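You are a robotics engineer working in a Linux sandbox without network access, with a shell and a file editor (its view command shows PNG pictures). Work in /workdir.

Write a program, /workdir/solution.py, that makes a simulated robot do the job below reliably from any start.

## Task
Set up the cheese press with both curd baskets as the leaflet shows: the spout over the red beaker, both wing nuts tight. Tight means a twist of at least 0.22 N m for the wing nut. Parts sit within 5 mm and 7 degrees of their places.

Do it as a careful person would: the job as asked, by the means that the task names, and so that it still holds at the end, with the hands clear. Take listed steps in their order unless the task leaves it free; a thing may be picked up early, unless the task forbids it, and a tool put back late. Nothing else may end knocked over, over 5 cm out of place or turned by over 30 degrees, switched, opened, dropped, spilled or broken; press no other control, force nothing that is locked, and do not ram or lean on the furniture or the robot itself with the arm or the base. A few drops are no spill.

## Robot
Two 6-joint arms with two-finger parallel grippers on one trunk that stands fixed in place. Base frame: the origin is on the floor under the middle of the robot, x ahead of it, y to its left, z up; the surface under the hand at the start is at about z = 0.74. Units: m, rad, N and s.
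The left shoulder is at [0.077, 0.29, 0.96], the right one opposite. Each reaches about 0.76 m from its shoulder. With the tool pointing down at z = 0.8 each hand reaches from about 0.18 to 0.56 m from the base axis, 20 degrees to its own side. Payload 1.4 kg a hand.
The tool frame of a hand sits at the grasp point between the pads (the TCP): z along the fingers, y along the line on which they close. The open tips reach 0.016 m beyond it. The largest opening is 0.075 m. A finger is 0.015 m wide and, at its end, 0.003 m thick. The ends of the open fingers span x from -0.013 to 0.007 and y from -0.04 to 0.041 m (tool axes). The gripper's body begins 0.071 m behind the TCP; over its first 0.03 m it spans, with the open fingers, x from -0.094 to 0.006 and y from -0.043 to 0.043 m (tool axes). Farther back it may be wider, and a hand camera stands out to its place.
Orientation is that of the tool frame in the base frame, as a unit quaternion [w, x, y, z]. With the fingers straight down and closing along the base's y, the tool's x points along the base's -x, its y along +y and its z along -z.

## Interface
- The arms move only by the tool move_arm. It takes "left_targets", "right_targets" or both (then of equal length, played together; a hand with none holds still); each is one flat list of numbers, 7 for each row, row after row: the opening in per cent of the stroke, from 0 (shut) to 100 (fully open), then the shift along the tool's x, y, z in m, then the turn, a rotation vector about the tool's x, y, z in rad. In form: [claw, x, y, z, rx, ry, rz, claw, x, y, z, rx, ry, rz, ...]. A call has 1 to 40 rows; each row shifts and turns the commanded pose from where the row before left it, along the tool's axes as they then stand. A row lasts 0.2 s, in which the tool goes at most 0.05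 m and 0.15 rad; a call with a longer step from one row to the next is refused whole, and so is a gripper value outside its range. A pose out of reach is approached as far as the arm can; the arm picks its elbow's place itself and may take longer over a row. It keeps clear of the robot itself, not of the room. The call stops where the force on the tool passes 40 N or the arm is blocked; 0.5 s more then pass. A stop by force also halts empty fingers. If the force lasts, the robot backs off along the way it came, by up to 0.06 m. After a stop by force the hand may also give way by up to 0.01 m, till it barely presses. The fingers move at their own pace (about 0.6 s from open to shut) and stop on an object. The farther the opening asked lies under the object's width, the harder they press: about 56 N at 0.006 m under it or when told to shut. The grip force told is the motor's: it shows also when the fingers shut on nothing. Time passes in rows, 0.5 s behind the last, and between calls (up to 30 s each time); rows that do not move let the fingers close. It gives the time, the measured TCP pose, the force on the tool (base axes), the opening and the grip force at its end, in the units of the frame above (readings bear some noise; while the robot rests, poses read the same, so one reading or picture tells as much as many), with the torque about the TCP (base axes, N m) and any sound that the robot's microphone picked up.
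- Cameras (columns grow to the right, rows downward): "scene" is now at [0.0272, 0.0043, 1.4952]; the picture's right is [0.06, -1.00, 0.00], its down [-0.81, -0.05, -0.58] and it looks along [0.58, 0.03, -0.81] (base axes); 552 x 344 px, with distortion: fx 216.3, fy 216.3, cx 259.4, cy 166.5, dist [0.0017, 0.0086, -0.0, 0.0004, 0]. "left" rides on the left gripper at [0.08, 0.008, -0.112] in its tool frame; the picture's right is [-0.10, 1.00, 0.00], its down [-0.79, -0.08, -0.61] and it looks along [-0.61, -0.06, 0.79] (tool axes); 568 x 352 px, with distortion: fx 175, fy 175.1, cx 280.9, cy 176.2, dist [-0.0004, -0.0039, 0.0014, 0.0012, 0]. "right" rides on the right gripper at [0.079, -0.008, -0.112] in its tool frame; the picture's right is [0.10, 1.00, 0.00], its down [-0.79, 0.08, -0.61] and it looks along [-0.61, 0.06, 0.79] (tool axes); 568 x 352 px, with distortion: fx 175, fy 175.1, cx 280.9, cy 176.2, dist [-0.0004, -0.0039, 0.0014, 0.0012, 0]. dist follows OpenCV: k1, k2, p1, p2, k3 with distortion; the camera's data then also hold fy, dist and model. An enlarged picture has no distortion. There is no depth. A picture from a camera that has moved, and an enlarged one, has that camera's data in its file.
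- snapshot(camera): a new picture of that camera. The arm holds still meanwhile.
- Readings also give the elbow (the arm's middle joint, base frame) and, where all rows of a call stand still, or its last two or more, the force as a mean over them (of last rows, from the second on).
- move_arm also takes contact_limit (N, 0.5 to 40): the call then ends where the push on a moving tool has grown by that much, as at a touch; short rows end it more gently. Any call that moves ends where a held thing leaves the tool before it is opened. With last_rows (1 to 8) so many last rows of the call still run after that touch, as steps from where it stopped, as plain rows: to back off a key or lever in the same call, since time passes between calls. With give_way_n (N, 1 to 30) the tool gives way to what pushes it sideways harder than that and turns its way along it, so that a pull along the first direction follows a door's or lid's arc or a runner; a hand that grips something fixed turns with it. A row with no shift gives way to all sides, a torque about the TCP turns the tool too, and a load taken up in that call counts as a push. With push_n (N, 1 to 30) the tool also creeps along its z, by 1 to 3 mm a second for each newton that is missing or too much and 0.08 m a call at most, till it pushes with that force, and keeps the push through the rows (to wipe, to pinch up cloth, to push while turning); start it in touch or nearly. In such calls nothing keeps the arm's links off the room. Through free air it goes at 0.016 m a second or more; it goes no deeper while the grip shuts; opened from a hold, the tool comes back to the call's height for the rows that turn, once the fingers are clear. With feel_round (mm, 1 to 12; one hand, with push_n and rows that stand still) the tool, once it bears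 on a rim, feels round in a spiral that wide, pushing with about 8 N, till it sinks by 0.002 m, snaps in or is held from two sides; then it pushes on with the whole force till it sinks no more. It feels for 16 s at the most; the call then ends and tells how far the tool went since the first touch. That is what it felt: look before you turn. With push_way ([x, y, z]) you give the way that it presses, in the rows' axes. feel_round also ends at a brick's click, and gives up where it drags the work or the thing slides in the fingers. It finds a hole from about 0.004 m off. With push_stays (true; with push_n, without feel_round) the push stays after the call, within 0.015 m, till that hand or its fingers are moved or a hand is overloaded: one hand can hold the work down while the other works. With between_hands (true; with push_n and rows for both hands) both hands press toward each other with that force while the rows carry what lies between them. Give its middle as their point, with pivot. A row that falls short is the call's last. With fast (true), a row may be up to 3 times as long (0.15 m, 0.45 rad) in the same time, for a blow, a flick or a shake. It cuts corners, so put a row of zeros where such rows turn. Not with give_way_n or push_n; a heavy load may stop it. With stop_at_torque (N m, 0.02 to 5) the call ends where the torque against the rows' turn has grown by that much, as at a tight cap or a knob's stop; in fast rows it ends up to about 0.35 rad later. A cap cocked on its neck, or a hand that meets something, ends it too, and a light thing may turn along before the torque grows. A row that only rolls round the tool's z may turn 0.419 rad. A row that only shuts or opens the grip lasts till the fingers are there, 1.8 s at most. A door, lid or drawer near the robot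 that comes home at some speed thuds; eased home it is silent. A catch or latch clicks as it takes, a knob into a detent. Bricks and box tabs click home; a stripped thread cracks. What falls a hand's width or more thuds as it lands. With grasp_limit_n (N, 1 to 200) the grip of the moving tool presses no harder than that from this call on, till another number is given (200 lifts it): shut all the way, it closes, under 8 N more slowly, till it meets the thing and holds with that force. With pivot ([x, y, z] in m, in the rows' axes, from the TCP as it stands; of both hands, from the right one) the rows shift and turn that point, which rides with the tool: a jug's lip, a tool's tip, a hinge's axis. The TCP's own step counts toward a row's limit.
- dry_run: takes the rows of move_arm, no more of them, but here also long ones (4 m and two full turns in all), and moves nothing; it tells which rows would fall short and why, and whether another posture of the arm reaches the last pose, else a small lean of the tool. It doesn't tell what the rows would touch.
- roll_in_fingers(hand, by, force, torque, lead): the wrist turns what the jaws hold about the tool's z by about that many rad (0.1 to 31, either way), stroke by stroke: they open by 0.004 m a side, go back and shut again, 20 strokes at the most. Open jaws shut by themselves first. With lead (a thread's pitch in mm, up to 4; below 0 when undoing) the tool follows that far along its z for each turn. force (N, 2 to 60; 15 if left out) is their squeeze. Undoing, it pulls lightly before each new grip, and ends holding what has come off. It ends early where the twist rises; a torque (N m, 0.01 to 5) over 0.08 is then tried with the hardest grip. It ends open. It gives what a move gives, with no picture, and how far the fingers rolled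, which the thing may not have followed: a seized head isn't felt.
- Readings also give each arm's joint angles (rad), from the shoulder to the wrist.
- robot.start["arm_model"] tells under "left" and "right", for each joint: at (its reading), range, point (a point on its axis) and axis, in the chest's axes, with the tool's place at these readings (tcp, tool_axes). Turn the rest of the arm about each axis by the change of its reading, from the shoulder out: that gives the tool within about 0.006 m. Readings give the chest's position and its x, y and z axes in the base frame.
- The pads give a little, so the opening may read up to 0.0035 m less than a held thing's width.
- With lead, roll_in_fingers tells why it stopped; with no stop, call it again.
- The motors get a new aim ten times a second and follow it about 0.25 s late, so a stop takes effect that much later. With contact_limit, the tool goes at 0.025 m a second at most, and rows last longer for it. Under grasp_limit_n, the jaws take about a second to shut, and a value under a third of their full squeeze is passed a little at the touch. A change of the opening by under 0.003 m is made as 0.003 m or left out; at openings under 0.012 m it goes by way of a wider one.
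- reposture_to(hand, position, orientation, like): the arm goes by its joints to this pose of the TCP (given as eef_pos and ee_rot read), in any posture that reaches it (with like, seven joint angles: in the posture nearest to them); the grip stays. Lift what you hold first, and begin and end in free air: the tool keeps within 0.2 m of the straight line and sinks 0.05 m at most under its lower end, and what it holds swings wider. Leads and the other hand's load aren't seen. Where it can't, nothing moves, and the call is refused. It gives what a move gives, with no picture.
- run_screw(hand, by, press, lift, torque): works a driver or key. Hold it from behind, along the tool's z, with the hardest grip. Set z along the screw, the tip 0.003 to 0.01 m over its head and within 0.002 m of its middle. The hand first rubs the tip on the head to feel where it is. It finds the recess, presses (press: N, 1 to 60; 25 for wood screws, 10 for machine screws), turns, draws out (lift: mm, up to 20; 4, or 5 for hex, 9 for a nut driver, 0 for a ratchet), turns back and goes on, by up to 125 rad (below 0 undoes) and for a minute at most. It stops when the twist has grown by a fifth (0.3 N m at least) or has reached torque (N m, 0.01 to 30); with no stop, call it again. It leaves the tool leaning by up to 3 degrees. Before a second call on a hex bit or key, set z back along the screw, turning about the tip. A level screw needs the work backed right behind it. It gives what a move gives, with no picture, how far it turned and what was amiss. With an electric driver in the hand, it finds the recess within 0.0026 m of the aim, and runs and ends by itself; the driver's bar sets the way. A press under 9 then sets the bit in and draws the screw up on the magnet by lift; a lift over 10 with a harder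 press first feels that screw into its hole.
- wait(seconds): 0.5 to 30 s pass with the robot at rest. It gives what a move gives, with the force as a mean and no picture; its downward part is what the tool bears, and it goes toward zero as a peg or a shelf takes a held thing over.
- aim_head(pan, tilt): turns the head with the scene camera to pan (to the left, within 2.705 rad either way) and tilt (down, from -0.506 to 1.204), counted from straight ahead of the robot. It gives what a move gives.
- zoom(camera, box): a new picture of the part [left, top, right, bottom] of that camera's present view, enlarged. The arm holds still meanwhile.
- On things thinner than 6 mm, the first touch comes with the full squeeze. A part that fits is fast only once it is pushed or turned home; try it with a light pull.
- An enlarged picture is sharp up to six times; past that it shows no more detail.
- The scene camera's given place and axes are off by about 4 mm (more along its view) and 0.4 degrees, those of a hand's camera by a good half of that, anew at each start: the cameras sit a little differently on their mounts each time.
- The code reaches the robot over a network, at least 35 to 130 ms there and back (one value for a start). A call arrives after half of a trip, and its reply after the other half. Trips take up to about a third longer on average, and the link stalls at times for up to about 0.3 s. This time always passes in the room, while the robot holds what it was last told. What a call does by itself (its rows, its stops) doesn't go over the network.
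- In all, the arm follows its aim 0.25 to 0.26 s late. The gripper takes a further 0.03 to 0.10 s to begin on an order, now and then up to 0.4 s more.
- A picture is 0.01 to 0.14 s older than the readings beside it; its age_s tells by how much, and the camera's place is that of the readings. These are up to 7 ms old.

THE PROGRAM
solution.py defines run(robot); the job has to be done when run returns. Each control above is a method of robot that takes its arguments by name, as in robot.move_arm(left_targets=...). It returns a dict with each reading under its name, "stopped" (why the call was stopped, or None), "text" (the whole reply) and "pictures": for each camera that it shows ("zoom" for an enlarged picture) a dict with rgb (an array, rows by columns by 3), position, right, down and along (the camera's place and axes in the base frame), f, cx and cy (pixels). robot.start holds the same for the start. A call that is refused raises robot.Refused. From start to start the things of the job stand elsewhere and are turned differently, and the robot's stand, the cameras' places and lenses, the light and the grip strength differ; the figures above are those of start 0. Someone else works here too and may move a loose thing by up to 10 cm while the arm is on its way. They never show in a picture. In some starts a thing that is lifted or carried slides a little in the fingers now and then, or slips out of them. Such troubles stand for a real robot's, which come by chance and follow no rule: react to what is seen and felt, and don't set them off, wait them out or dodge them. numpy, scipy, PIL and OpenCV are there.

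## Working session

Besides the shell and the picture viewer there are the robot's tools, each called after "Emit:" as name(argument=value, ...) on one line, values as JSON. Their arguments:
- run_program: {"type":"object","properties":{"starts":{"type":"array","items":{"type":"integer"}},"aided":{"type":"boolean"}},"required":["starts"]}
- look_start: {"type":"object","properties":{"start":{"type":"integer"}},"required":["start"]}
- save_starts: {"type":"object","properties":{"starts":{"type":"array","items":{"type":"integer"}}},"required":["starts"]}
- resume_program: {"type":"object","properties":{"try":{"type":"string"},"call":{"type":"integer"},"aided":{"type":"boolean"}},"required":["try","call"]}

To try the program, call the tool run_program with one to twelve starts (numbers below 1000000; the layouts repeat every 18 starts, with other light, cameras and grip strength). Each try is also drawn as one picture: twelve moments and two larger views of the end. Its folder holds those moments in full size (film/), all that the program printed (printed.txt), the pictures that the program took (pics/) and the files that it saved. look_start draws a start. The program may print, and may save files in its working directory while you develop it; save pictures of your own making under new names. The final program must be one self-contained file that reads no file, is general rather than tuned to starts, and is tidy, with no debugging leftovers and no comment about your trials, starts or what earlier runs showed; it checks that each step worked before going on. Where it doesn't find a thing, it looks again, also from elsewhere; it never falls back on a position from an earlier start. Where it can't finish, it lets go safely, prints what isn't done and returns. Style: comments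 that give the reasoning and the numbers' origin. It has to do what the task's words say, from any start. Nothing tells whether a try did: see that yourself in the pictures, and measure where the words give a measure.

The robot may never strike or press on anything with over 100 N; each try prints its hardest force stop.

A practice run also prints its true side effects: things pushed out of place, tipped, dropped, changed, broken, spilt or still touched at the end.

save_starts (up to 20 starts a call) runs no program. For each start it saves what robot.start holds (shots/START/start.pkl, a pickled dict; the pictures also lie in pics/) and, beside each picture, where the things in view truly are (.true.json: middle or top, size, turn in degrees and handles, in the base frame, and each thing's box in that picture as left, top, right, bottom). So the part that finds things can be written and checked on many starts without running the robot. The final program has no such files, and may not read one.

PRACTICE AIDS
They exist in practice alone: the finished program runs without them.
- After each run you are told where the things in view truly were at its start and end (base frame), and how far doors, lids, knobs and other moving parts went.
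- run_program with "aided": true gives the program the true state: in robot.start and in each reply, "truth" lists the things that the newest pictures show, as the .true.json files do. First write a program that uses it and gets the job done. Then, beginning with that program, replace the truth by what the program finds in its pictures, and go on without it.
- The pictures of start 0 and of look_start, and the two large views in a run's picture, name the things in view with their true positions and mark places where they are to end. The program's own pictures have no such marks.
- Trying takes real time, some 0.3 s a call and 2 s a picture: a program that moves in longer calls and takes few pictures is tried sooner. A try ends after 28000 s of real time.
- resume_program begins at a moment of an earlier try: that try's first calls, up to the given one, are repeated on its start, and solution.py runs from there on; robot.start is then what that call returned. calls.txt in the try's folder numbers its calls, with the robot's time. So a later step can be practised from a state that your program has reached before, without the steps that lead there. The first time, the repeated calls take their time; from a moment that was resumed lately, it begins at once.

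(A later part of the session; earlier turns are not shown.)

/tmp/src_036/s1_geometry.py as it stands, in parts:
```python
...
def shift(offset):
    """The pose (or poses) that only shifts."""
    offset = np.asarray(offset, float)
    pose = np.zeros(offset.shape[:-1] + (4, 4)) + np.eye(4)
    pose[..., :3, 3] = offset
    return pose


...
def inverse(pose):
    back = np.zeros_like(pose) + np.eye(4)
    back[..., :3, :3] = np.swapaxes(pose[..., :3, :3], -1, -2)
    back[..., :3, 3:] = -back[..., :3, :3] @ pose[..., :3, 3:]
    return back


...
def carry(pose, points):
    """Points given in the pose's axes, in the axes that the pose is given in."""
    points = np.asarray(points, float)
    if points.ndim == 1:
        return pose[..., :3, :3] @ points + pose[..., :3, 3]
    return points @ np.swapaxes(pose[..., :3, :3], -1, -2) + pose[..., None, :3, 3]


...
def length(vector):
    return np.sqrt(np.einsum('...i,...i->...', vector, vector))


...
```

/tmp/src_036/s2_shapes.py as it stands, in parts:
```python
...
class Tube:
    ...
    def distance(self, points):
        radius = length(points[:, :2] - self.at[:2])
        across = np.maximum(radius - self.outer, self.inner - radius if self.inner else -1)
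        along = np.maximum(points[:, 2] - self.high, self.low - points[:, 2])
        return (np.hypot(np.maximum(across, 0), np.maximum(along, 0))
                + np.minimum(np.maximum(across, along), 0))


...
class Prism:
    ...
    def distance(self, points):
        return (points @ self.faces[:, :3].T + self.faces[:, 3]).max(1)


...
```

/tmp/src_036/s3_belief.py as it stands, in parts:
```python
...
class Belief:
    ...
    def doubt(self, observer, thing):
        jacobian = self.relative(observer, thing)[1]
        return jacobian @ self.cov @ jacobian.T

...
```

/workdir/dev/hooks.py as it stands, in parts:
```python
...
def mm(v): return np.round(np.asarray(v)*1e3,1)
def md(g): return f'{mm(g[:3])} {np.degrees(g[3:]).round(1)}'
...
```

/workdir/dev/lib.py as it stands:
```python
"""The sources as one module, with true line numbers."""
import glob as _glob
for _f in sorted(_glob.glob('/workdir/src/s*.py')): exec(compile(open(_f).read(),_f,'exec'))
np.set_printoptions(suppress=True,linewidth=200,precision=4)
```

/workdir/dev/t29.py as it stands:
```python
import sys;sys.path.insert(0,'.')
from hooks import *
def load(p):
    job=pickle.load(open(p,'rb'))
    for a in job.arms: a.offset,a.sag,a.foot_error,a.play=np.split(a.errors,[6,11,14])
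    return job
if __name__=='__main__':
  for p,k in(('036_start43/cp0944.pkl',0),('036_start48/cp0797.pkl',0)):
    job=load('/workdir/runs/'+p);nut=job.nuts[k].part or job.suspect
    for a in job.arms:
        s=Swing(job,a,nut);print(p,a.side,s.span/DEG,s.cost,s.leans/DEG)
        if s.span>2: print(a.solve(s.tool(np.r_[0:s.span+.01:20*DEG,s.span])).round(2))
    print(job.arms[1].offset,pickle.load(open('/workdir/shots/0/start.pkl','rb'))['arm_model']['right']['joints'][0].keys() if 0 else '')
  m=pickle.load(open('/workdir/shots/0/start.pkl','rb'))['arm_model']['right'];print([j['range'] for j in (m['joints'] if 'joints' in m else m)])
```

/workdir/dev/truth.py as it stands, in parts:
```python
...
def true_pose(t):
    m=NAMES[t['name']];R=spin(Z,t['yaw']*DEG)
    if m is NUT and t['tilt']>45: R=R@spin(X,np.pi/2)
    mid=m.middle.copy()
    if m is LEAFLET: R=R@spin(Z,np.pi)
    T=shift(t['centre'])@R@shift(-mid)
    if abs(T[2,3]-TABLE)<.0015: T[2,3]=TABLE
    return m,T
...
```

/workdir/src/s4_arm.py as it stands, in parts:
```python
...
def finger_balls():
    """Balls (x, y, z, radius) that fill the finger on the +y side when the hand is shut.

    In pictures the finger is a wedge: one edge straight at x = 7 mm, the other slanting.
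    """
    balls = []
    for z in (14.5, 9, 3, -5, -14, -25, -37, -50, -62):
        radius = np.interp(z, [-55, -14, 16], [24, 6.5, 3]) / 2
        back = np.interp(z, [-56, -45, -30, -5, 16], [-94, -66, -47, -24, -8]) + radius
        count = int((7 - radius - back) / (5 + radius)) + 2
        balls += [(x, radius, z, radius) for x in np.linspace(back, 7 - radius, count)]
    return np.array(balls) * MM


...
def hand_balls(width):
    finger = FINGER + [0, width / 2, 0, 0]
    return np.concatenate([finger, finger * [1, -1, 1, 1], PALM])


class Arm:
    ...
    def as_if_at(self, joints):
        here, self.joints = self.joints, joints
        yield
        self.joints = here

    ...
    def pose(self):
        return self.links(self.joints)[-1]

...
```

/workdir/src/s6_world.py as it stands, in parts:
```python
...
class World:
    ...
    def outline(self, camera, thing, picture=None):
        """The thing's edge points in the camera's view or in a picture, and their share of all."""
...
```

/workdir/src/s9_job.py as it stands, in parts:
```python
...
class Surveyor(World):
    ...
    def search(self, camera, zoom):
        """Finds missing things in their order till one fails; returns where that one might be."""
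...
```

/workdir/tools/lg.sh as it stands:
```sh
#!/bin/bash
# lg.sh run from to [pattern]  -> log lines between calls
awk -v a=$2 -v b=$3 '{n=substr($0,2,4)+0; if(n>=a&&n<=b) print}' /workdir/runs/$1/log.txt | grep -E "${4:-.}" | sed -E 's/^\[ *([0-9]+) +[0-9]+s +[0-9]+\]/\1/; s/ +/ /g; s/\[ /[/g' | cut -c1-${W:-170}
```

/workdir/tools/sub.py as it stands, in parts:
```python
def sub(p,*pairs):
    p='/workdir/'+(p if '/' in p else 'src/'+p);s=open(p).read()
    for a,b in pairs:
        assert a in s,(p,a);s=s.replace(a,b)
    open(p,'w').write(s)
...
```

Emit:
run_program(starts=[1], aided=true)

```text
start 1: the program ran to its end; ended at 48 s after 364 calls; force stops 0; side effects: none; picture: runs/042_start1/film.png
truly, at the start (base frame, m): press base middle [0.451, 0.06, 0.851], turned -175.0 degrees; whey beaker middle [0.286, 0.012, 0.756], turned -163.0 degrees; spouted tray middle [0.298, -0.145, 0.749], turned -156.0 degrees; drip plate middle [0.519, -0.15, 0.752], turned -104.0 degrees; curd basket middle [0.287, 0.241, 0.766], turned 110.0 degrees; wooden follower middle [0.28, 0.418, 0.756], turned -92.0 degrees; curd basket middle [0.487, 0.249, 0.766], turned 9.0 degrees; wooden follower middle [0.559, 0.427, 0.756], turned -32.0 degrees; press bar middle [0.548, -0.377, 0.749], turned -176.0 degrees; steel washer middle [0.36, -0.291, 0.757], turned -93.0 degrees; steel washer middle [0.407, -0.293, 0.757], turned -93.0 degrees; wing nut middle [0.492, -0.257, 0.748], turned -90.0 degrees; wing nut middle [0.312, -0.288, 0.759], turned -93.0 degrees; parts board middle [0.335, -0.289, 0.748], turned -93.0 degrees
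truly, at the end (base frame, m): press base middle [0.451, 0.06, 0.851], turned -175.0 degrees; whey beaker middle [0.286, 0.012, 0.756], turned -163.0 degrees; spouted tray middle [0.298, -0.145, 0.749], turned -156.0 degrees; drip plate middle [0.519, -0.15, 0.752], turned -104.0 degrees; curd basket middle [0.287, 0.241, 0.766], turned 110.0 degrees; wooden follower middle [0.28, 0.418, 0.756], turned -92.0 degrees; curd basket middle [0.487, 0.249, 0.766], turned 9.0 degrees; wooden follower middle [0.559, 0.427, 0.756], turned -32.0 degrees; press bar middle [0.548, -0.377, 0.749], turned -176.0 degrees; steel washer middle [0.36, -0.291, 0.757], turned -93.0 degrees; steel washer middle [0.407, -0.293, 0.757], turned -93.0 degrees; wing nut middle [0.492, -0.257, 0.748], turned -90.0 degrees; wing nut middle [0.312, -0.288, 0.759], turned -93.0 degrees; parts board middle [0.335, -0.289, 0.748], turned -93.0 degrees
left hand would fall short: row 3 (row 3: the arm would meet the robot's body; short by 0.019 m and 0.0 rad; no clear posture reaches the last pose from here)
left hand would fall short: row 3 (row 3: the arm would meet the robot's body; short by 0.02 m and 0.0 rad; no clear posture reaches the last pose from here; it does with the tool turned by [0.14, 0.471, 0.192] rad about the base axes)
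left hand would fall short: row 3 (row 3: the arm would meet the robot's body; short by 0.015 m and 0.0 rad; no clear posture reaches the last pose from here)
left hand would fall short: row 3 (row 3: the arm would meet the robot's body; short by 0.017 m and 0.0 rad; no clear posture reaches the last pose from here; it does with the tool turned by [-0.175, 0.471, 0.122] rad about the base axes)
right hand would fall short: row 3 (row 3: the arm would meet the robot's body; short by 0.019 m and 0.0 rad; no clear posture reaches the last pose from here; it does with the tool turned by [-0.384, 0.332, -0.14] rad about the base axes)
right hand would fall short: row 3 (row 3: the arm would meet the robot's body; short by 0.065 m and 0.0 rad; no clear posture reaches the last pose from here; it does with the tool turned by [-0.314, 0.419, 0.0] rad about the base axes)
right hand would fall short: row 3 (row 3: the arm would meet the robot's body; short by 0.009 m and 0.0 rad; no clear posture reaches the last pose from here; it does with the tool turned by [-0.227, 0.122, -0.035] rad about the base axes)
right hand would fall short: row 3 (row 3: the arm would meet the robot's body; short by 0.011 m and 0.0 rad; no clear posture reaches the last pose from here; it does with the tool turned by [-0.192, 0.175, 0.0] rad about the base axes)
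```

```bash
cd /workdir/dev; cat > t43.py <<'E'
from lib import *
import pickle,re
D=pickle.load(open('/workdir/runs/042_start1/dry.pkl','rb'));R=[]
for side,op,T,P,text in D:
    m=re.search(r'row 3 \(row 3: the arm would meet.*?short by (\S+) m',text)
    if not m: print(text[:150]);continue
    S=shift([float(m.group(1)),0,0])@P;B=hand_balls(op);c=carry(S,B[:,:3]);d=CHASSIS.shapes[0].distance(c-[0,0,TABLE])-B[:,3];k=d.argmin()
    R.append((side[0],op,k,d[k],inverse(S)[:3,:3]@[-1,0,0],B[k],c[k,2]))
import collections
g=collections.defaultdict(list)
for s,op,k,d,n,b,z in R: g[tuple((b[[0,2]]*1e3).round())].append(d*1e3)
for k in sorted(g): print(k,len(g[k]),np.percentile(g[k],[0,25,50,75,100]).round(1))
for s,op,k,d,n,b,z in sorted(R,key=lambda r:-r[3])[:25]: print(s,op,round(d*1e3,1),n.round(2),(b*1e3).round(),round(z,3))
E
python t43.py | sed 's/np.float64//g'
```

```text
every row is in reach
every row is in reach
every row is in reach
every row is in reach
every row is in reach
left hand would fall short: row 2, 3 (row 2: the arm would meet the robot's body; short by 0.043 m and 0.0 rad; no clear posture reaches the last pose
left hand would fall short: row 2, 3 (row 2: the arm would meet the robot's body; short by 0.066 m and 0.0 rad; no clear posture reaches the last pose
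every row is in reach
left hand would fall short: row 2, 3 (row 2: the arm would meet the robot's body; short by 0.012 m and 0.0 rad; no clear posture reaches the last pose
every row is in reach
every row is in reach
left hand would fall short: row 2, 3 (row 2: the arm would meet the robot's body; short by 0.035 m and 0.0 rad; no clear posture reaches the last pose
every row is in reach
right hand would fall short: row 2, 3 (row 2: the arm would meet the robot's body; short by 0.039 m and 0.0 rad; no clear posture reaches the last pos
right hand would fall short: row 2, 3 (row 2: the arm would meet the robot's body; short by 0.007 m and 0.0 rad; no clear posture reaches the last pos
every row is in reach
right hand would fall short: row 2, 3 (row 2: the arm would meet the robot's body; short by 0.004 m and 0.0 rad; no clear posture reaches the last pos
every row is in reach
every row is in reach
every row is in reach
every row is in reach
every row is in reach
((-82.0), (-62.0)) 42 [-0.   5.   6.5  7.8  9.4]
((-80.0), (-80.0)) 53 [-5.4 -1.9  0.5  2.   6.8]
((-68.0), (-50.0)) 7 [-4.6 -3.4 -2.8 -0.7  0.4]
((-67.0), (-62.0)) 1 [5. 5. 5. 5. 5.]
((-56.0), (-80.0)) 8 [-6.2 -5.6 -2.8 -1.6  8.9]
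((-55.0), (-50.0)) 4 [-0.4 -0.4  0.   0.7  1.5]
((-48.0), (-37.0)) 6 [-1.6 -0.8  0.6  1.2  2. ]
((-44.0), (-140.0)) 7 [-3.7 -1.1 -0.4  0.5  3.8]
((-42.0), (-50.0)) 2 [0.2 0.4 0.7 1.  1.2]
((-36.0), (-37.0)) 1 [1.1 1.1 1.1 1.1 1.1]
((-32.0), (-80.0)) 2 [-5.8 -5.1 -4.3 -3.5 -2.7]
((-29.0), (-50.0)) 1 [1.4 1.4 1.4 1.4 1.4]
((-17.0), (-50.0)) 1 [1.1 1.1 1.1 1.1 1.1]
((-8.0), (-80.0)) 41 [-6.7 -4.6 -2.   0.2  3.8]
((-5.0), (-62.0)) 53 [-0.4  3.3  5.5  6.6  8.5]
((-4.0), (-50.0)) 31 [-0.9  1.6  2.9  5.1  8.3]
((-1.0), (-37.0)) 8 [1.7 3.1 4.2 5.9 6.5]
((1.0), (-25.0)) 6 [2.1 3.6 4.7 4.9 5.1]
((4.0), (-14.0)) 4 [1.4 2.4 3.5 4.4 5.2]
((4.0), (-5.0)) 4 [1.4 1.4 1.7 2.  2.2]
((5.0), (3.0)) 2 [0.1 0.1 0.2 0.2 0.3]
((5.0), (9.0)) 2 [2.  2.  2.1 2.1 2.1]
((5.0), (14.0)) 12 [0.3 2.3 2.6 3.6 4.8]
((60.0), (-128.0)) 1 [-7.3 -7.3 -7.3 -7.3 -7.3]
((89.0), (-124.0)) 39 [-9.8 -4.7 -1.   1.   6.1]
r 0.058 9.4 [-0.55  0.81 -0.21] [-82.  41. -62.  12.] 0.803
r 0.058 8.9 [-0.22  0.95 -0.24] [-56.  30. -80.  17.] 0.782
l 0.058 8.5 [ 0.03 -1.    0.03] [ -5. -41. -62.  12.] 0.814
r 0.058 8.5 [-0.34  0.94  0.01] [-82.  41. -62.  12.] 0.842
r 0.058 8.4 [-0.44  0.9   0.02] [-82.  41. -62.  12.] 0.852
l 0.058 8.3 [-0.8  -0.55  0.23] [-82. -41. -62.  12.] 0.861
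l 0.058 8.3 [-0.21 -0.98 -0.02] [-82. -41. -62.  12.] 0.816
r 0.058 8.3 [ 0.44 -0.89  0.13] [ -4. -40. -50.  11.] 0.851
l 0.058 8.3 [-0.46 -0.89  0.03] [-82. -41. -62.  12.] 0.841
l 0.058 8.2 [0.26 0.95 0.19] [ -4.  40. -50.  11.] 0.843
r 0.058 8.2 [0.67 0.72 0.19] [ -4.  40. -50.  11.] 0.805
l 0.058 8.2 [-0.3  -0.95 -0.1 ] [-82. -41. -62.  12.] 0.798
r 0.058 8.1 [-0.37  0.93 -0.07] [-82.  41. -62.  12.] 0.801
r 0.058 8.1 [-0.33  0.94 -0.07] [-82.  41. -62.  12.] 0.837
l 0.058 8.0 [ 0.62 -0.78 -0.11] [ -5. -41. -62.  12.] 0.848
l 0.058 8.0 [-0.3  -0.94 -0.13] [-82. -41. -62.  12.] 0.82
r 0.058 7.8 [-0.16  0.99 -0.05] [-82.  41. -62.  12.] 0.843
l 0.058 7.7 [-0.35 -0.93  0.06] [-82. -41. -62.  12.] 0.841
l 0.058 7.7 [-0.27 -0.96 -0.1 ] [-82. -41. -62.  12.] 0.809
r 0.058 7.7 [-0.67  0.73 -0.15] [-82.  41. -62.  12.] 0.838
l 0.058 7.5 [ 0.06 -1.   -0.07] [ -5. -41. -62.  12.] 0.863
l 0.058 7.5 [-0.2  -0.98  0.08] [-82. -41. -62.  12.] 0.86
l 0.058 7.4 [ 0.59 -0.8   0.08] [ -5. -41. -62.  12.] 0.83
r 0.058 7.4 [ 0.45  0.89 -0.11] [ -5.  41. -62.  12.] 0.86
r 0.058 7.4 [ 0.11 -0.99  0.12] [ -5. -41. -62.  12.] 0.8
```

```bash
cd /workdir; cp -r src /tmp/src_041; cat tools/sub.py; python - <<'E'
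import sys;sys.path.insert(0,'tools')
from sub import *
sub('s4_arm.py',("""    In pictures the finger is a wedge: one edge straight at x = 7 mm, the other slanting.
""","""    In pictures the finger is a wedge: one edge straight at x = 7 mm, the other slanting.  Its
    inner face draws back by 3 degrees, so that the tips touch first.
"""),("balls += [(x, radius, z, radius) for x in np.linspace(back, 7 - radius, count)]","balls += [(x, radius + (16 - z) / 19, z, radius)\n                  for x in np.linspace(back, 7 - radius, count)]"))
E
cd dev; python t43.py | sed 's/np.float64//g' | grep -v 'reach\|fall' | head -36
```

```text
def sub(p,*pairs):
    p='/workdir/'+(p if '/' in p else 'src/'+p);s=open(p).read()
    for a,b in pairs:
        assert a in s,(p,a);s=s.replace(a,b)
    open(p,'w').write(s)
def cut(p,start,end,new):
    p='/workdir/'+(p if '/' in p else 'src/'+p);s=open(p).read();a=s.index(start);b=s.index(end,a) if end else len(s)
    open(p,'w').write(s[:a]+new+s[b:])
((-82.0), (-62.0)) 44 [-1.9  2.4  3.6  4.3  6.1]
((-80.0), (-80.0)) 47 [-5.4 -2.1 -0.4  1.3  4.5]
((-68.0), (-50.0)) 8 [-5.8 -5.3 -3.4 -2.9  0.2]
((-67.0), (-62.0)) 4 [-0.6 -0.3  0.2  0.7  0.9]
((-56.0), (-80.0)) 7 [-6.2 -5.8 -2.9 -2.4  0. ]
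((-55.0), (-50.0)) 3 [-1.8 -1.3 -0.8 -0.6 -0.4]
((-48.0), (-37.0)) 4 [-1.9 -1.5 -0.5  0.5  0.8]
((-44.0), (-140.0)) 7 [-3.7 -1.1 -0.4  0.5  3.8]
((-42.0), (-50.0)) 4 [-2.  -1.9 -1.8 -1.2  0.2]
((-36.0), (-62.0)) 1 [8.3 8.3 8.3 8.3 8.3]
((-36.0), (-37.0)) 1 [-0.8 -0.8 -0.8 -0.8 -0.8]
((-32.0), (-80.0)) 2 [-5.8 -5.1 -4.3 -3.5 -2.7]
((-29.0), (-50.0)) 1 [-0.1 -0.1 -0.1 -0.1 -0.1]
((-17.0), (-50.0)) 1 [-1.2 -1.2 -1.2 -1.2 -1.2]
((-8.0), (-80.0)) 40 [-6.7 -4.7 -2.2 -0.1  3.8]
((-5.0), (-62.0)) 61 [-1.5  1.2  2.2  3.   5.1]
((-4.0), (-50.0)) 34 [-2.5 -0.9  0.8  2.7  5.7]
((-1.0), (-37.0)) 5 [0.7 1.4 2.1 2.9 4.1]
((1.0), (-25.0)) 7 [1.4 3.1 3.5 4.6 4.9]
((4.0), (-14.0)) 3 [1.4 1.9 2.4 3.5 4.6]
((4.0), (-5.0)) 4 [1.1 1.1 1.3 1.7 2.2]
((5.0), (3.0)) 2 [-0.1  0.   0.1  0.1  0.2]
((5.0), (9.0)) 2 [1.8 1.8 1.9 2.  2. ]
((5.0), (14.0)) 10 [0.2 2.  2.5 3.1 4.7]
((60.0), (-128.0)) 1 [-7.3 -7.3 -7.3 -7.3 -7.3]
((89.0), (-124.0)) 35 [-9.8 -5.  -1.7  0.5  5.3]
r 0.058 8.3 [-0.22  0.95 -0.24] [-36.  45. -62.  12.] 0.784
r 0.058 6.1 [-0.55  0.81 -0.21] [-82.  45. -62.  12.] 0.803
l 0.058 6.1 [-0.8  -0.55  0.23] [-82. -45. -62.  12.] 0.861
r 0.058 5.7 [0.67 0.72 0.19] [ -4.  43. -50.  11.] 0.805
l 0.018 5.3 [ 0.88 -0.33 -0.34] [  89.   -7. -124.   17.] 0.882
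r 0.018 5.2 [ 0.58 -0.6   0.55] [ -4. -23. -50.  11.] 0.789
r 0.058 5.1 [ 0.91 -0.42  0.02] [ -5. -45. -62.  12.] 0.819
l 0.058 5.1 [-0.63 -0.72 -0.3 ] [-82. -45. -62.  12.] 0.807
r 0.058 5.0 [-0.91  0.38  0.15] [-82.  45. -62.  12.] 0.86
r 0.058 4.9 [ 0.95 -0.    0.3 ] [  1. -37. -25.   6.] 0.796
```

```bash
cd /workdir; W=200 tools/lg.sh 041_start60 60 360 'find|peek|TROUB' | cut -c1-170; W=170 tools/lg.sh 041_start64 0 1020 'find.*nut|>> move|draw_near' | cut -c1-150; ls runs/041_start64/*.pkl | head -3
```

```text
63 find scene washer [0.47 -0.266 0.756] tilt 0 | est-true [0. 2.2 -0. ] true [0.47, -0.268, 0.757] tilt 0 yaw -90.0
67 find scene washer [0.517 -0.266 0.756] tilt 0 | est-true [0. 2.2 -0. ] true [0.517, -0.268, 0.757] tilt 0 yaw -90.0
71 find scene wing nut MISSING [[0.355, -0.263, 0.756], [0.549, -0.042, 0.762], [0.481, -0.026, 0.775], [0.581, 0.137, 0.775]]
116 find scene wing nut MISSING [[0.355, -0.263, 0.756], [0.581, 0.135, 0.775], [0.488, -0.024, 0.77], [0.546, -0.042, 0.762]]
116 >> peek wing nut
127 find right wing nut MISSING [[0.362, -0.27, 0.748], [0.386, -0.271, 0.748], [0.367, -0.255, 0.756], [0.281, 0.068, 0.748]]
137 find left wing nut MISSING [[0.507, 0.007, 0.748], [0.443, 0.041, 0.762], [0.344, -0.241, 0.74], [0.514, -0.024, 0.74]]
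146 find left wing nut MISSING [[0.457, 0.135, 0.77], [0.464, 0.047, 0.762], [0.472, 0.147, 0.77], [0.498, 0.15, 0.762]]
156 find right wing nut MISSING [[0.499, 0.006, 0.748], [0.349, -0.262, 0.756], [0.498, 0.12, 0.762], [0.446, -0.036, 0.77]]
165 find right wing nut MISSING [[0.473, 0.101, 0.77], [0.454, 0.066, 0.77], [0.462, 0.016, 0.762], [0.473, -0.007, 0.775]]
178 find left wing nut MISSING [[0.477, 0.147, 0.77], [0.46, 0.103, 0.762], [0.505, 0.149, 0.762]]
188 find right wing nut MISSING [[0.44, -0.265, 0.761], [0.484, -0.265, 0.761], [0.542, -0.048, 0.762], [0.386, -0.269, 0.761]]
199 find right wing nut MISSING [[0.36, -0.259, 0.748], [0.509, 0.154, 0.762], [0.561, 0.147, 0.762], [0.493, -0.044, 0.77]]
209 find left wing nut MISSING [[0.543, 0.081, 0.753], [0.505, 0.154, 0.775], [0.494, 0.051, 0.74], [0.473, 0.143, 0.775]]
218 find left wing nut MISSING [[0.484, -0.011, 0.77], [0.559, -0.046, 0.775], [0.576, 0.031, 0.74], [0.585, 0.087, 0.762]]
218 !! TROUBLE a wing nut is not found @ peek:97
244 find scene wing nut [0.284 0.056 0.748] tilt 90 | est-true [-0.5 2. 0.3] true [0.273, 0.056, 0.748] tilt 90 yaw -99.0
248 find scene wing nut MISSING [[0.355, -0.263, 0.756], [0.488, -0.024, 0.77], [0.546, -0.042, 0.762], [0.581, 0.135, 0.775]]
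248 >> peek wing nut
253 find left wing nut MISSING []
262 find right wing nut MISSING [[0.358, -0.25, 0.748], [0.384, -0.248, 0.748], [0.401, -0.251, 0.748]]
274 find left wing nut MISSING [[0.375, -0.26, 0.748], [0.403, -0.258, 0.748], [0.429, -0.258, 0.748], [0.494, 0.139, 0.762]]
283 find left wing nut MISSING [[0.25, 0.981, 0.74], [0.295, 0.977, 0.74], [0.423, 0.976, 0.748], [0.323, 0.978, 0.74]]
292 find left wing nut MISSING [[0.539, -0.014, 0.762], [0.492, -0.252, 0.748], [0.474, -0.007, 0.775], [0.462, 0.037, 0.775]]
299 find right wing nut MISSING [[0.346, -0.282, 0.756]]
310 find right wing nut MISSING [[0.457, -0.039, 0.775], [0.388, -0.355, 0.764], [0.354, -0.357, 0.769], [0.295, -0.364, 0.769]]
337 find left wing nut MISSING [[0.265, -0.87, 0.753], [0.238, -0.866, 0.74], [0.36, -0.258, 0.748], [0.371, -0.279, 0.748]]
346 find left wing nut MISSING [[0.508, 0.076, 0.753], [0.412, 0.125, 0.775], [0.571, 0.155, 0.77], [0.509, 0.177, 0.77]]
356 find right wing nut [0.545 -0.313 0.748] tilt 90 | est-true [-4.8 3.9 0.2] true [0.553, -0.328, 0.748] tilt 90 yaw 17.0
103 find scene wing nut [0.427 -0.299 0.748] tilt 90 | est-true [-0.6 4. 0.4] true [0.431, -0.292, 0.748] tilt 90 yaw 162.0
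103 find scene wing nut MISSING []
110 find left wing nut [0.158 0.123 0.749] tilt 91 | est-true [-11.2 6.1 0.4] true [0.18, 0.112, 0.748] tilt 90 yaw 65.0
110 >> move beaker [0.505 0.136 0.74 ] left pinch 1 cost 0.9 lean 10 to press [0.272 0.075 0.762]
155 >> move tray [0.237 -0.137 0.74 ] left pinch 0 cost 0.9 lean 9 to press [0.355 0.077 0.798]
206 >> move basket [0.469 0.314 0.74 ] left pinch 0 cost 0.4 lean -0 to press [0.355 0.077 0.801]
251 >> move follower [0.287 0.461 0.74 ] left pinch 0 cost 0.6 lean 10 to press [0.354 0.077 0.83 ]
303 >> move drip plate [0.534 -0.043 0.74 ] right pinch 0 cost 0.6 lean -0 to press [0.355 0.078 0.855]
329 >> move drip plate [0.549 0.014 0.74 ] left pinch 0 cost 1.3 lean 0 to press [0.355 0.078 0.855]
375 >> move basket [0.252 0.285 0.74 ] left pinch 0 cost 0.5 lean -0 to press [0.355 0.077 0.867]
428 >> move follower [0.523 0.467 0.74 ] left pinch 0 cost 0.7 lean 10 to press [0.356 0.078 0.894]
495 >> draw_near [0.3534 0.0764 0.7409]
495 >> move bar [0.404 -0.436 0.74 ] right pinch 1 cost 1.1 lean 20 to press [0.355 0.077 0.927]
563 >> move washer [0.498 -0.155 0.756] right pinch 0 cost 2.5 lean 35 to press [0.354 0.166 0.944]
613 >> move washer [0.451 -0.161 0.756] right pinch 0 cost 2.0 lean 20 to press [0.358 -0.01 0.945]
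653 >> move wing nut [0.427 -0.3 0.748] right pinch 0 cost 2.5 lean -21 to press [0.358 -0.01 0.953]
runs/041_start64/cp0008.pkl
runs/041_start64/cp0110.pkl
runs/041_start64/cp0155.pkl
```

```bash
cd /workdir; W=200 tools/lg.sh 041_start64 100 112 | cut -c1-170; ls runs/041_start64/pics | sed -n '95,125p' | tr '\n' ' '; echo; sed -n '104,112p' runs/041_start64/calls.txt | cut -c1-150; sed -n 1,60p dev/t17.py
```

```text
101 find scene washer [0.451 -0.16 0.756] tilt 0 | est-true [-0.8 4.6 0. ] true [0.452, -0.165, 0.757] tilt 0 yaw -84.0
102 find scene washer [0.498 -0.155 0.756] tilt 0 | est-true [-0.1 5. -0. ] true [0.498, -0.16, 0.757] tilt 0 yaw -84.0
103 find scene wing nut [0.427 -0.299 0.748] tilt 90 | est-true [-0.6 4. 0.4] true [0.431, -0.292, 0.748] tilt 90 yaw 162.0
103 find scene wing nut MISSING []
103 >> peek wing nut
104 travel left to [0.26 0.441 0.888] q [0.42 0.61 0.11 -0.19 0.26 -0.19]
110 find left wing nut [0.158 0.123 0.749] tilt 91 | est-true [-11.2 6.1 0.4] true [0.18, 0.112, 0.748] tilt 90 yaw 65.0
110 >> fill beaker
110 CHECKPOINT cp0110 call 110
110 >> move beaker [0.505 0.136 0.74 ] left pinch 1 cost 0.9 lean 10 to press [0.272 0.075 0.762]
111 travel left to [0.482 0.14 0.819] q [-0.43 0.76 -0.19 -0.71 -0.12 -1.17]
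080_zoom.json 080_zoom.png 081_zoom.json 081_zoom.png 082_zoom.json 082_zoom.png 083_zoom.json 083_zoom.png 084_zoom.json 084_zoom.png 088_zoom.json 088_zoom.png 089_zoom.json 089_zoom.png 090_zoom.json 090_zoom.png 091_zoom.json 091_zoom.png 092_zoom.json 092_zoom.png 095_zoom.json 095_zoom.png 096_zoom.json 096_zoom.png 097_zoom.json 097_zoom.png 098_zoom.json 098_zoom.png 099_zoom.json 099_zoom.png 1006_zoom.json 
104 131.8 s move_arm
105 131.9 s zoom
106 132.0 s zoom
107 132.1 s zoom
108 132.2 s zoom
109 134.7 s zoom
110 135.2 s zoom
111 140.2 s move_arm
112 141.0 s move_arm
from data import *
import os,time,sys,resource
RUNS=['035_start%d'%i for i in(0,3,4,6,10,11,13,14,17)]+['031_start%d'%i for i in(2,7,8)]+['030_start1']+PATHS
_t=Search.trial
def trial(s,th,pic,pose):
    r=_t(s,th,pic,pose)
    if r[3]: s.trials.append((r[0],r[1],s.camera.pose()@r[3].pose,th.model))
    return r
Search.trial=trial
for k in sys.argv[1:]:
    p=RUNS[int(k)];r,w=load(p) if p.endswith('pkl') else load_run(p);t0=time.time();s=Search(w,w.scene,3);out=[];name=p.split('start')[1].split('/')[0]
    for th in list(w.missing)[:int(os.environ.get('N',99))]:
        s.trials=[];m=th.model;t1=time.time();left=s.find(th);T=[true_pose(t)[1] for t in r.d['truth'] if NAMES[t['name']] is m];err=''
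        def wrong(P):
            if not T: return ''
            g=min([gap(x,P) for x in T],key=lambda g:length(g[:3]));a=0 if m.round else wrapped(length(g[3:]),np.pi if m in(BAR,NUT) else 2*np.pi)
            return f'E{length(g[:3])*1e3:.0f}/{a/DEG:.0f}' if length(g[:3])>(.04 if m is LEAFLET else .02) or abs(a)>.12 else ''
        own=[t for t in s.trials if t[3] is m];good=[t for t in own if not wrong(t[2])];bad=[t for t in own if wrong(t[2])];riv=[t for t in s.trials if t[3] is not m]
        def f(ts):
            if not ts: return '-'
            t=max(ts,key=lambda t:t[0]);return f'{t[0]*100:.0f}'+'p'*bool(t[1])
        out.append(m.name[:3]+f(good)+'/'+f(bad)+(str([round(t[0]*100) for t in riv]) if riv else '')+('!MISS%d'%len(left) if th in w.missing else wrong(th.pose()))+(f'({time.time()-t1:.0f}s)' if time.time()-t1>4 else ''))
    print(name,' '.join(out),'%.0fs'%(time.time()-t0),resource.getrusage(0).ru_maxrss//1024,flush=True)
    cv2.imwrite(f'/tmp/tint{name}.png',PALETTE[s.tints[1]]//(2-s.table[...,None]))
```

```bash
cd /workdir/dev; rm -f ../view/*; cat > t44.py <<'E'
from t29 import *
job=load('/workdir/runs/041_start64/cp0110.pkl');a=job.arms[0]
print(np.degrees(a.offset).round(1),mm(a.foot_error),np.degrees(np.sqrt(job.belief.cov.diagonal()[a.slots][:6])).round(2))
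n=job.all(NUT)[1];print(n.pose().round(3),mm(np.sqrt(job.belief.doubt(job.table,n).diagonal())),a.camera.pose().round(3))
print(job.table.pose().round(4))
import glob
ims=[cv2.imread(f) for f in sorted(glob.glob('/workdir/runs/041_start64/pics/1[01][0-9]_zoom.png'))[-20:] if 104<=int(f.split('/')[-1][:3])<=110]
print(len(ims));cv2.imwrite('../view/a.png',np.vstack([np.hstack(ims[:3]),np.hstack(ims[3:6])]))
E
python t44.py; grep -E 'calibrate' ../runs/041_start64/log.txt | cut -c1-200; W=150 ../tools/lg.sh 041_start64 20 95 'fit left|travel left'
```

```text
[ 1.2  0.8 -0.3  4.1 -2.3  1.5] [14.2  5.9 -0.8] [0.22 0.28 0.45 0.41 0.11 0.3 ]
[[ 0.43   0.019  0.903  0.158]
 [ 0.903  0.013 -0.43   0.123]
 [-0.02   1.    -0.011  0.749]
 [ 0.     0.     0.     1.   ]] [ 2.7  0.4  2.6 10.2  7.6  8.9] [[-0.096  0.995  0.011  0.265]
 [ 0.995  0.096  0.023  0.438]
 [ 0.022  0.014 -1.     1.023]
 [ 0.     0.     0.     1.   ]]
[[1.   0.   0.   0.  ]
 [0.   1.   0.   0.  ]
 [0.   0.   1.   0.74]
 [0.   0.   0.   1.  ]]
7
[  44    55s  105] calibrate left dq [ 1.1  0.5 -0.3  4.2 -2.5  1.6] foot [14.6  7.2 -2.3] | est-true [0.5 4.9 2.5] true [0.331, 0.072, 0.851] tilt 0 yaw -88.0
[  59    87s  148] calibrate right dq [-0.7  0.5  0.6  3.5  1.1  0.9] foot [17.   5.6  3.2] | est-true [0.5 4.7 2.4] true [0.331, 0.072, 0.851] tilt 0 yaw -88.0
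33 travel left to [0.322 0.213 1.053] q [-0.3 -0.19 0.15 -0.33 -0.23 -0.91]
34 fit left press n=257 sc=0.73 d=[27.6 -4.4 9.5] [0.8 -5.1 -1.9] chi=1.8 sig=[32.7 37.6 18.8]
35 travel left to [0.244 -0.062 1.016] q [-1.16 0.33 -0.29 -0.36 0.35 1.3 ]
36 fit left press n=288 sc=0.73 d=[-4.2 -8.2 3.8] [-1. -0.6 0.1] chi=3.0 sig=[6.5 6.2 3.1]
37 travel left to [0.431 0.081 0.991] q [-0.67 0.52 -0.48 -0.23 -0. -1.5 ]
38 fit left press n=367 sc=0.79 d=[-2.5 -1.5 -4. ] [-0.2 0.1 -0. ] chi=2.8 sig=[2.2 2.7 1.6]
39 travel left to [0.277 0.113 1.066] q [-0.63 -0.01 -0.1 -0.17 0.01 0.89]
40 fit left press n=352 sc=0.72 d=[-0.9 2.1 -0.4] [0. 0.1 0.1] chi=1.6 sig=[2. 2.4 1. ]
41 travel left to [0.372 0.324 0.914] q [0.32 -0.01 0.59 -0.9 -0.71 -1.12]
42 fit left press n=250 sc=0.76 d=[-4.2 1.4 -3.3] [0.3 0.1 0. ] chi=2.6 sig=[2.2 2.7 1.6]
43 travel left to [0.191 0.192 1.02 ] q [-1.03 -0.51 0.46 -0.21 0.5 1.12]
44 fit left press n=275 sc=0.73 d=[1.9 1.1 2. ] [0.1 -0.3 -0. ] chi=2.0 sig=[1.9 1.9 1.5]
45 travel left to [0.096 0.6 1.061] q [1.5 -0.01 -0.09 -0.3 0. -0.01]
```

View /workdir/view/a.png

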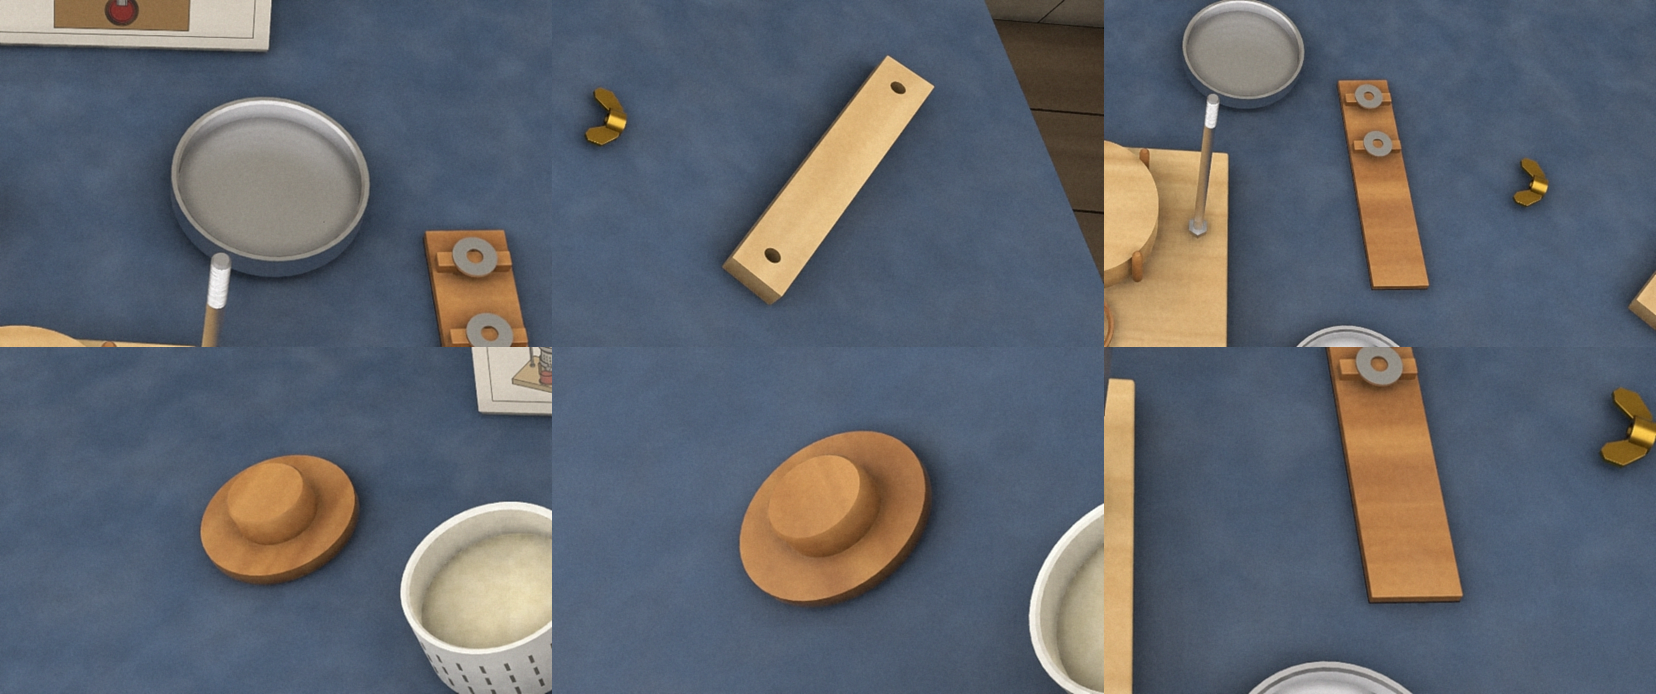

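```bash
cd /workdir/dev; rm -f ../view/*; cat > t44.py <<'E'
from t29 import *
job=load('/workdir/runs/041_start64/cp0110.pkl');a=job.arms[0];n=job.all(NUT)[1]
import glob
fs=[f for f in sorted(glob.glob('/workdir/runs/041_start64/pics/[01][0-9][0-9]_zoom.json')) if length(np.array(json.load(open(f))['position'])-a.camera.pose()[:3,3])<.05]
print([f[-13:] for f in fs]);ims=[]
for f in fs[-2:]:
    d=json.load(open(f));im=cv2.imread(f[:-4]+'png');print({k:d[k] for k in d if k!='rgb'})
    for T,c in ((n.pose(),(0,255,0)),(true_pose({'name':'wing nut','centre':[.1805,.1169,.748],'yaw':65,'tilt':90})[1],(255,0,255))):
        p=carry(inverse(a.camera.pose())@T,NUT.hull);u=d['f']*p[:,:2]/p[:,2:]+[d['cx'],d['cy']]
        for x in u: cv2.circle(im,tuple(x.astype(int)),1,c,-1)
    ims.append(im)
cv2.imwrite('../view/a.png',np.hstack(ims))
E
python t44.py
```

```text
['121_zoom.json', '122_zoom.json', '123_zoom.json', '124_zoom.json', '125_zoom.json', '127_zoom.json']
{'position': [0.2528, 0.4345, 1.019], 'right': [-0.0329, 0.997, 0.0692], 'down': [0.9965, 0.0275, 0.0782], 'along': [0.0761, 0.0716, -0.9945], 'f': 628.3, 'cx': 1069.4, 'cy': 482.0, 'age_s': 0.045}
{'position': [0.2528, 0.4345, 1.019], 'right': [-0.0329, 0.997, 0.0692], 'down': [0.9965, 0.0275, 0.0782], 'along': [0.076, 0.0716, -0.9945], 'f': 648.7, 'cx': 1085.1, 'cy': 74.7, 'age_s': 0.029}
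```

View /workdir/view/a.png

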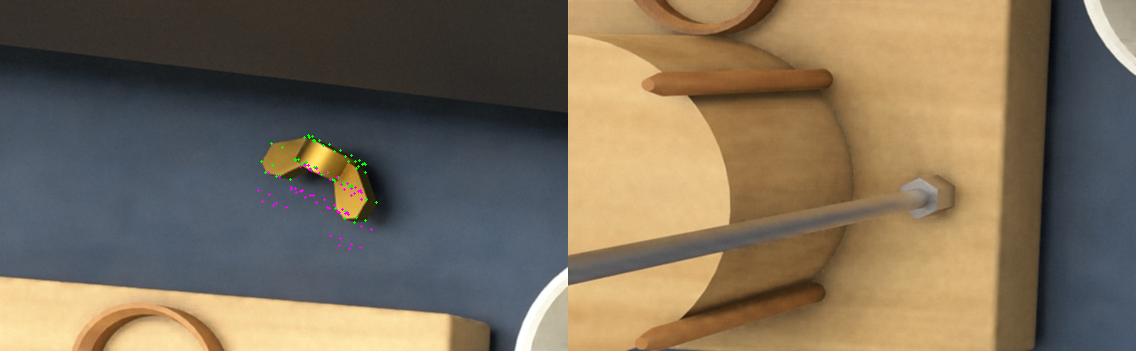

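```bash
cd /workdir/dev; cat > t45.py <<'E'
from t29 import *
import glob
job=load('/workdir/runs/041_start64/cp0110.pkl');q=job.arms[0].joints.copy();C0=job.arms[0].camera.pose()
for f in sorted(glob.glob('/workdir/runs/041_start64/cp*.pkl'))[1:14]:
    job=load(f);a=job.arms[0];a.play[:]=0
    with a.as_if_at(q): C=a.camera.pose()
    g=gap(C0,C);print(f[-8:-4],np.degrees(a.offset).round(1),mm(a.sag),mm(a.foot_error),md(gap(a.camera.mount,a.camera.local)),'| cam',mm(C0[:3,:3]@g[:3]),np.degrees(C0[:3,:3]@g[3:]).round(1),mm(job.all(NUT)[1].pose()[:3,3]))
E
python t45.py | sed -E 's/ +/ /g'; W=150 ../tools/lg.sh 041_start64 110 160 'fit left|JOLT'; grep -h "wing nut middle" -o ../runs/041_start64/printed.txt | head -1
```

```text
0110 [ 1.2 0.8 -0.3 4.1 -2.3 1.5] [ 1.6 2.4 2.1 -2.1 -1.1] [14.2 5.9 -0.8] [-0.2 0.3 1.8] [ 0.1 -0.1 -0.1] | cam [-0.1 0. 0.2] [-0.1 0.1 -0. ] [158.4 123.1 748.5]
0155 [ 1.1 0.6 0. 4.1 -2.4 1.6] [ 0.5 1.2 0.5 -3. -0.6] [16.3 6.6 -0.9] [-0.4 -0.6 0.9] [ 0. -0.1 -0.1] | cam [ 0.5 -0.4 1.7] [-0. -0. 0.] [159.5 122.1 748.6]
0206 [ 1. 0.5 -0.1 4.1 -2.3 1.7] [ 4.9 3.1 2. -2.7 -0.4] [16.3 6.5 -0.9] [-0.5 -0.5 0.7] [ 0.1 -0.1 -0.1] | cam [ 0.9 -0.8 1.3] [-0. 0.1 -0.1] [158.7 122.3 748.6]
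0251 [ 1. 0.3 -0.1 4. -2.3 1.8] [ 5.4 6.5 3.8 -4.6 0.3] [16.2 6.1 -0.1] [-0.3 -0.7 0.5] [ 0.1 -0.2 0. ] | cam [ 0.7 -1.2 2. ] [ 0.1 -0. -0.1] [159.2 122.4 748.6]
0303 [ 1. 0.2 -0.1 4. -2.4 1.9] [ 7. 7.7 5.2 -5.2 -1.5] [16.9 6. 0.4] [-0.4 -0.5 0.2] [ 0.1 -0.2 0. ] | cam [ 1.5 -1.9 2.4] [ 0.1 0. -0. ] [159.8 121.1 748.6]
0329 [ 1. 0.2 -0.1 4. -2.3 1.9] [ 7. 7.8 5.3 -5.1 -1.5] [16.9 6. 0.3] [-0.4 -0.5 0.2] [ 0.1 -0.2 0. ] | cam [ 1.5 -1.9 2.3] [ 0.1 0. -0. ] [159.8 121.2 748.6]
0375 [ 1. 0.2 -0.1 4. -2.4 1.9] [ 5.8 7.3 5.2 -4.4 -1.5] [16.8 6.2 0.3] [-0.6 -0.4 0.4] [ 0.1 -0.2 0. ] | cam [ 1.4 -1.9 2.4] [ 0.1 0. -0. ] [159.9 121.2 748.6]
0428 [ 1. 0.2 -0. 4. -2.4 1.7] [ 5.7 7.6 5.1 -4.7 -2.6] [16.7 6.4 0. ] [-0.7 -0.1 0.6] [ 0.1 -0.1 -0.1] | cam [ 1.5 -1.7 1.9] [ 0. -0. -0.] [160.3 121.4 748.6]
0495 [ 1. 0.2 -0.1 4. -2.4 1.7] [ 3.8 7.9 5.1 -5.1 -2.2] [16.5 6. -0.1] [-0.8 -0. 0.5] [ 0.1 -0.1 -0.1] | cam [ 1.2 -1.8 2.3] [ 0. -0.1 -0. ] [160.1 121.3 748.6]
0563 [ 1. 0.2 -0.1 4. -2.4 1.7] [ 3.3 8.3 5. -5. -2.3] [16.4 5.9 -0.2] [-0.8 0. 0.6] [ 0.1 -0.1 -0.1] | cam [ 1.2 -1.8 2.3] [ 0. -0.1 -0. ] [160. 121.2 748.6]
0613 [ 1. 0.2 -0.1 4. -2.4 1.7] [ 3.4 8.3 5. -5. -2.4] [16.4 5.9 -0.1] [-0.8 0. 0.6] [ 0.1 -0.1 -0.1] | cam [ 1.2 -1.8 2.4] [ 0. -0.1 -0. ] [160.1 121.2 748.6]
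0653 [ 1. 0.2 -0.1 4. -2.4 1.7] [ 3.5 8.3 5. -5. -2.3] [16.4 5.9 -0.2] [-0.8 0. 0.5] [ 0.1 -0.1 -0.1] | cam [ 1.2 -1.8 2.4] [ 0. -0.1 -0. ] [160.1 121.2 748.6]
1019 [ 1. 0.2 -0.1 4.1 -2.4 1.7] [ 3.4 8.4 4.9 -5.1 -2.4] [16.4 5.9 -0.1] [-0.8 0. 0.6] [ 0.1 -0.1 -0.1] | cam [ 1.3 -1.8 2.4] [ 0. -0.1 -0. ] [160.1 121.1 748.6]
114 fit left beaker n=274 sc=0.92 d=[-1. -2.8 -2.6] [-0.2 0.2 -0.2] chi=3.4 sig=[1.5 1.3 1.3]
117 fit left beaker n=297 sc=0.92 d=[-0.3 -0.8 -0.4] [-0. -0. -0.1] chi=1.9 sig=[0.4 0.5 0.5]
132 fit left beaker n=289 sc=0.90 d=[-0.2 -2.8 0.5] [0.8 -2.2 -0. ] chi=2.1 sig=[1.8 1.8 2.1]
137 fit left beaker n=272 sc=0.25 d=[0.2 1.1 -0.3] [-1.3 0.7 0. ] chi=5.1 sig=[0.3 0.4 0.4]
137 JOLT left beaker n=272 sc=0.90 d=[0.1 1.2 -6.1] [0.4 1.2 -0. ] chi=1.6 sig=[4.5 4.5 4. ]
137 fit left press n=352 sc=0.64 d=[-1.1 -3.6 1.5] [-0.4 -0.2 -0.1] chi=3.7 sig=[1.6 1.2 0.9]
142 fit left beaker n=286 sc=0.89 d=[-0. -0. -0.1] [0.1 -0. 0. ] chi=0.3 sig=[0.3 0.4 0.4]
142 fit left press n=334 sc=0.65 d=[-0. -0.7 0.4] [0. -0.1 -0. ] chi=2.3 sig=[0.6 0.4 0.4]
151 fit left beaker n=287 sc=0.85 d=[0. 0.2 0.1] [0.2 -0.1 -0. ] chi=0.6 sig=[0.3 0.4 0.4]
151 fit left press n=317 sc=0.61 d=[0.4 0.9 -0.7] [0.1 -0.1 0.2] chi=4.2 sig=[0.5 0.4 0.3]
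155 fit left beaker n=277 sc=0.87 d=[0.1 -0.1 2.1] [-0.2 0.4 0. ] chi=1.4 sig=[1.7 1.7 1.5]
159 fit left tray n=465 sc=0.58 d=[2.3 2.9 5.3] [-0.8 -0.3 0.6] chi=5.7 sig=[2.4 1.9 1.1]
159 JOLT left tray n=465 sc=0.74 d=[2.5 3.1 5.1] [-1.2 0.3 -4. ] chi=5.1 sig=[4.8 4.4 1.2]
```

```bash
cd /workdir/dev; rm -f ../view/*; cat > t44.py <<'E'
from t29 import *
job=load('/workdir/runs/041_start64/cp0110.pkl');a=job.arms[0];n=job.all(NUT)[1]
ims=[]
for k in (121,122,123,124,125,127):
    f=f'/workdir/runs/041_start64/pics/{k}_zoom.json';d=json.load(open(f));im=cv2.imread(f[:-4]+'png');print(d['position'],d['along'],d['age_s'])
    for th in job.things[1:]:
        eye=carry(inverse(th.pose()),a.camera.pose()[:3,3]);p=carry(inverse(a.camera.pose())@th.pose(),th.model.outline(eye,d['f'])[0]);p=p[p[:,2]>.02];u=d['f']*p[:,:2]/p[:,2:]+[d['cx'],d['cy']]
        for x in u[np.abs(u).max(1)<2000]: cv2.circle(im,tuple(x.astype(int)),1,(0,255,0),-1)
    ims.append(im)
cv2.imwrite('../view/a.png',np.vstack([np.hstack(ims[:3]),np.hstack(ims[3:6])]))
E
python t44.py; grep -l '"wing nut"' ../runs/041_start64/pics/12[0-9]*true* | head -3
```

```text
[0.2529, 0.4344, 1.0192] [0.0769, 0.0722, -0.9944] 0.015
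[0.2529, 0.4345, 1.0191] [0.0767, 0.0719, -0.9945] 0.015
[0.2529, 0.4345, 1.0191] [0.0765, 0.0718, -0.9945] 0.015
[0.2529, 0.4345, 1.0191] [0.0765, 0.0718, -0.9945] 0.016
[0.2528, 0.4345, 1.019] [0.0761, 0.0716, -0.9945] 0.045
[0.2528, 0.4345, 1.019] [0.076, 0.0716, -0.9945] 0.029grep: ../runs/041_start64/pics/12[0-9]*true*: No such file or directory
```

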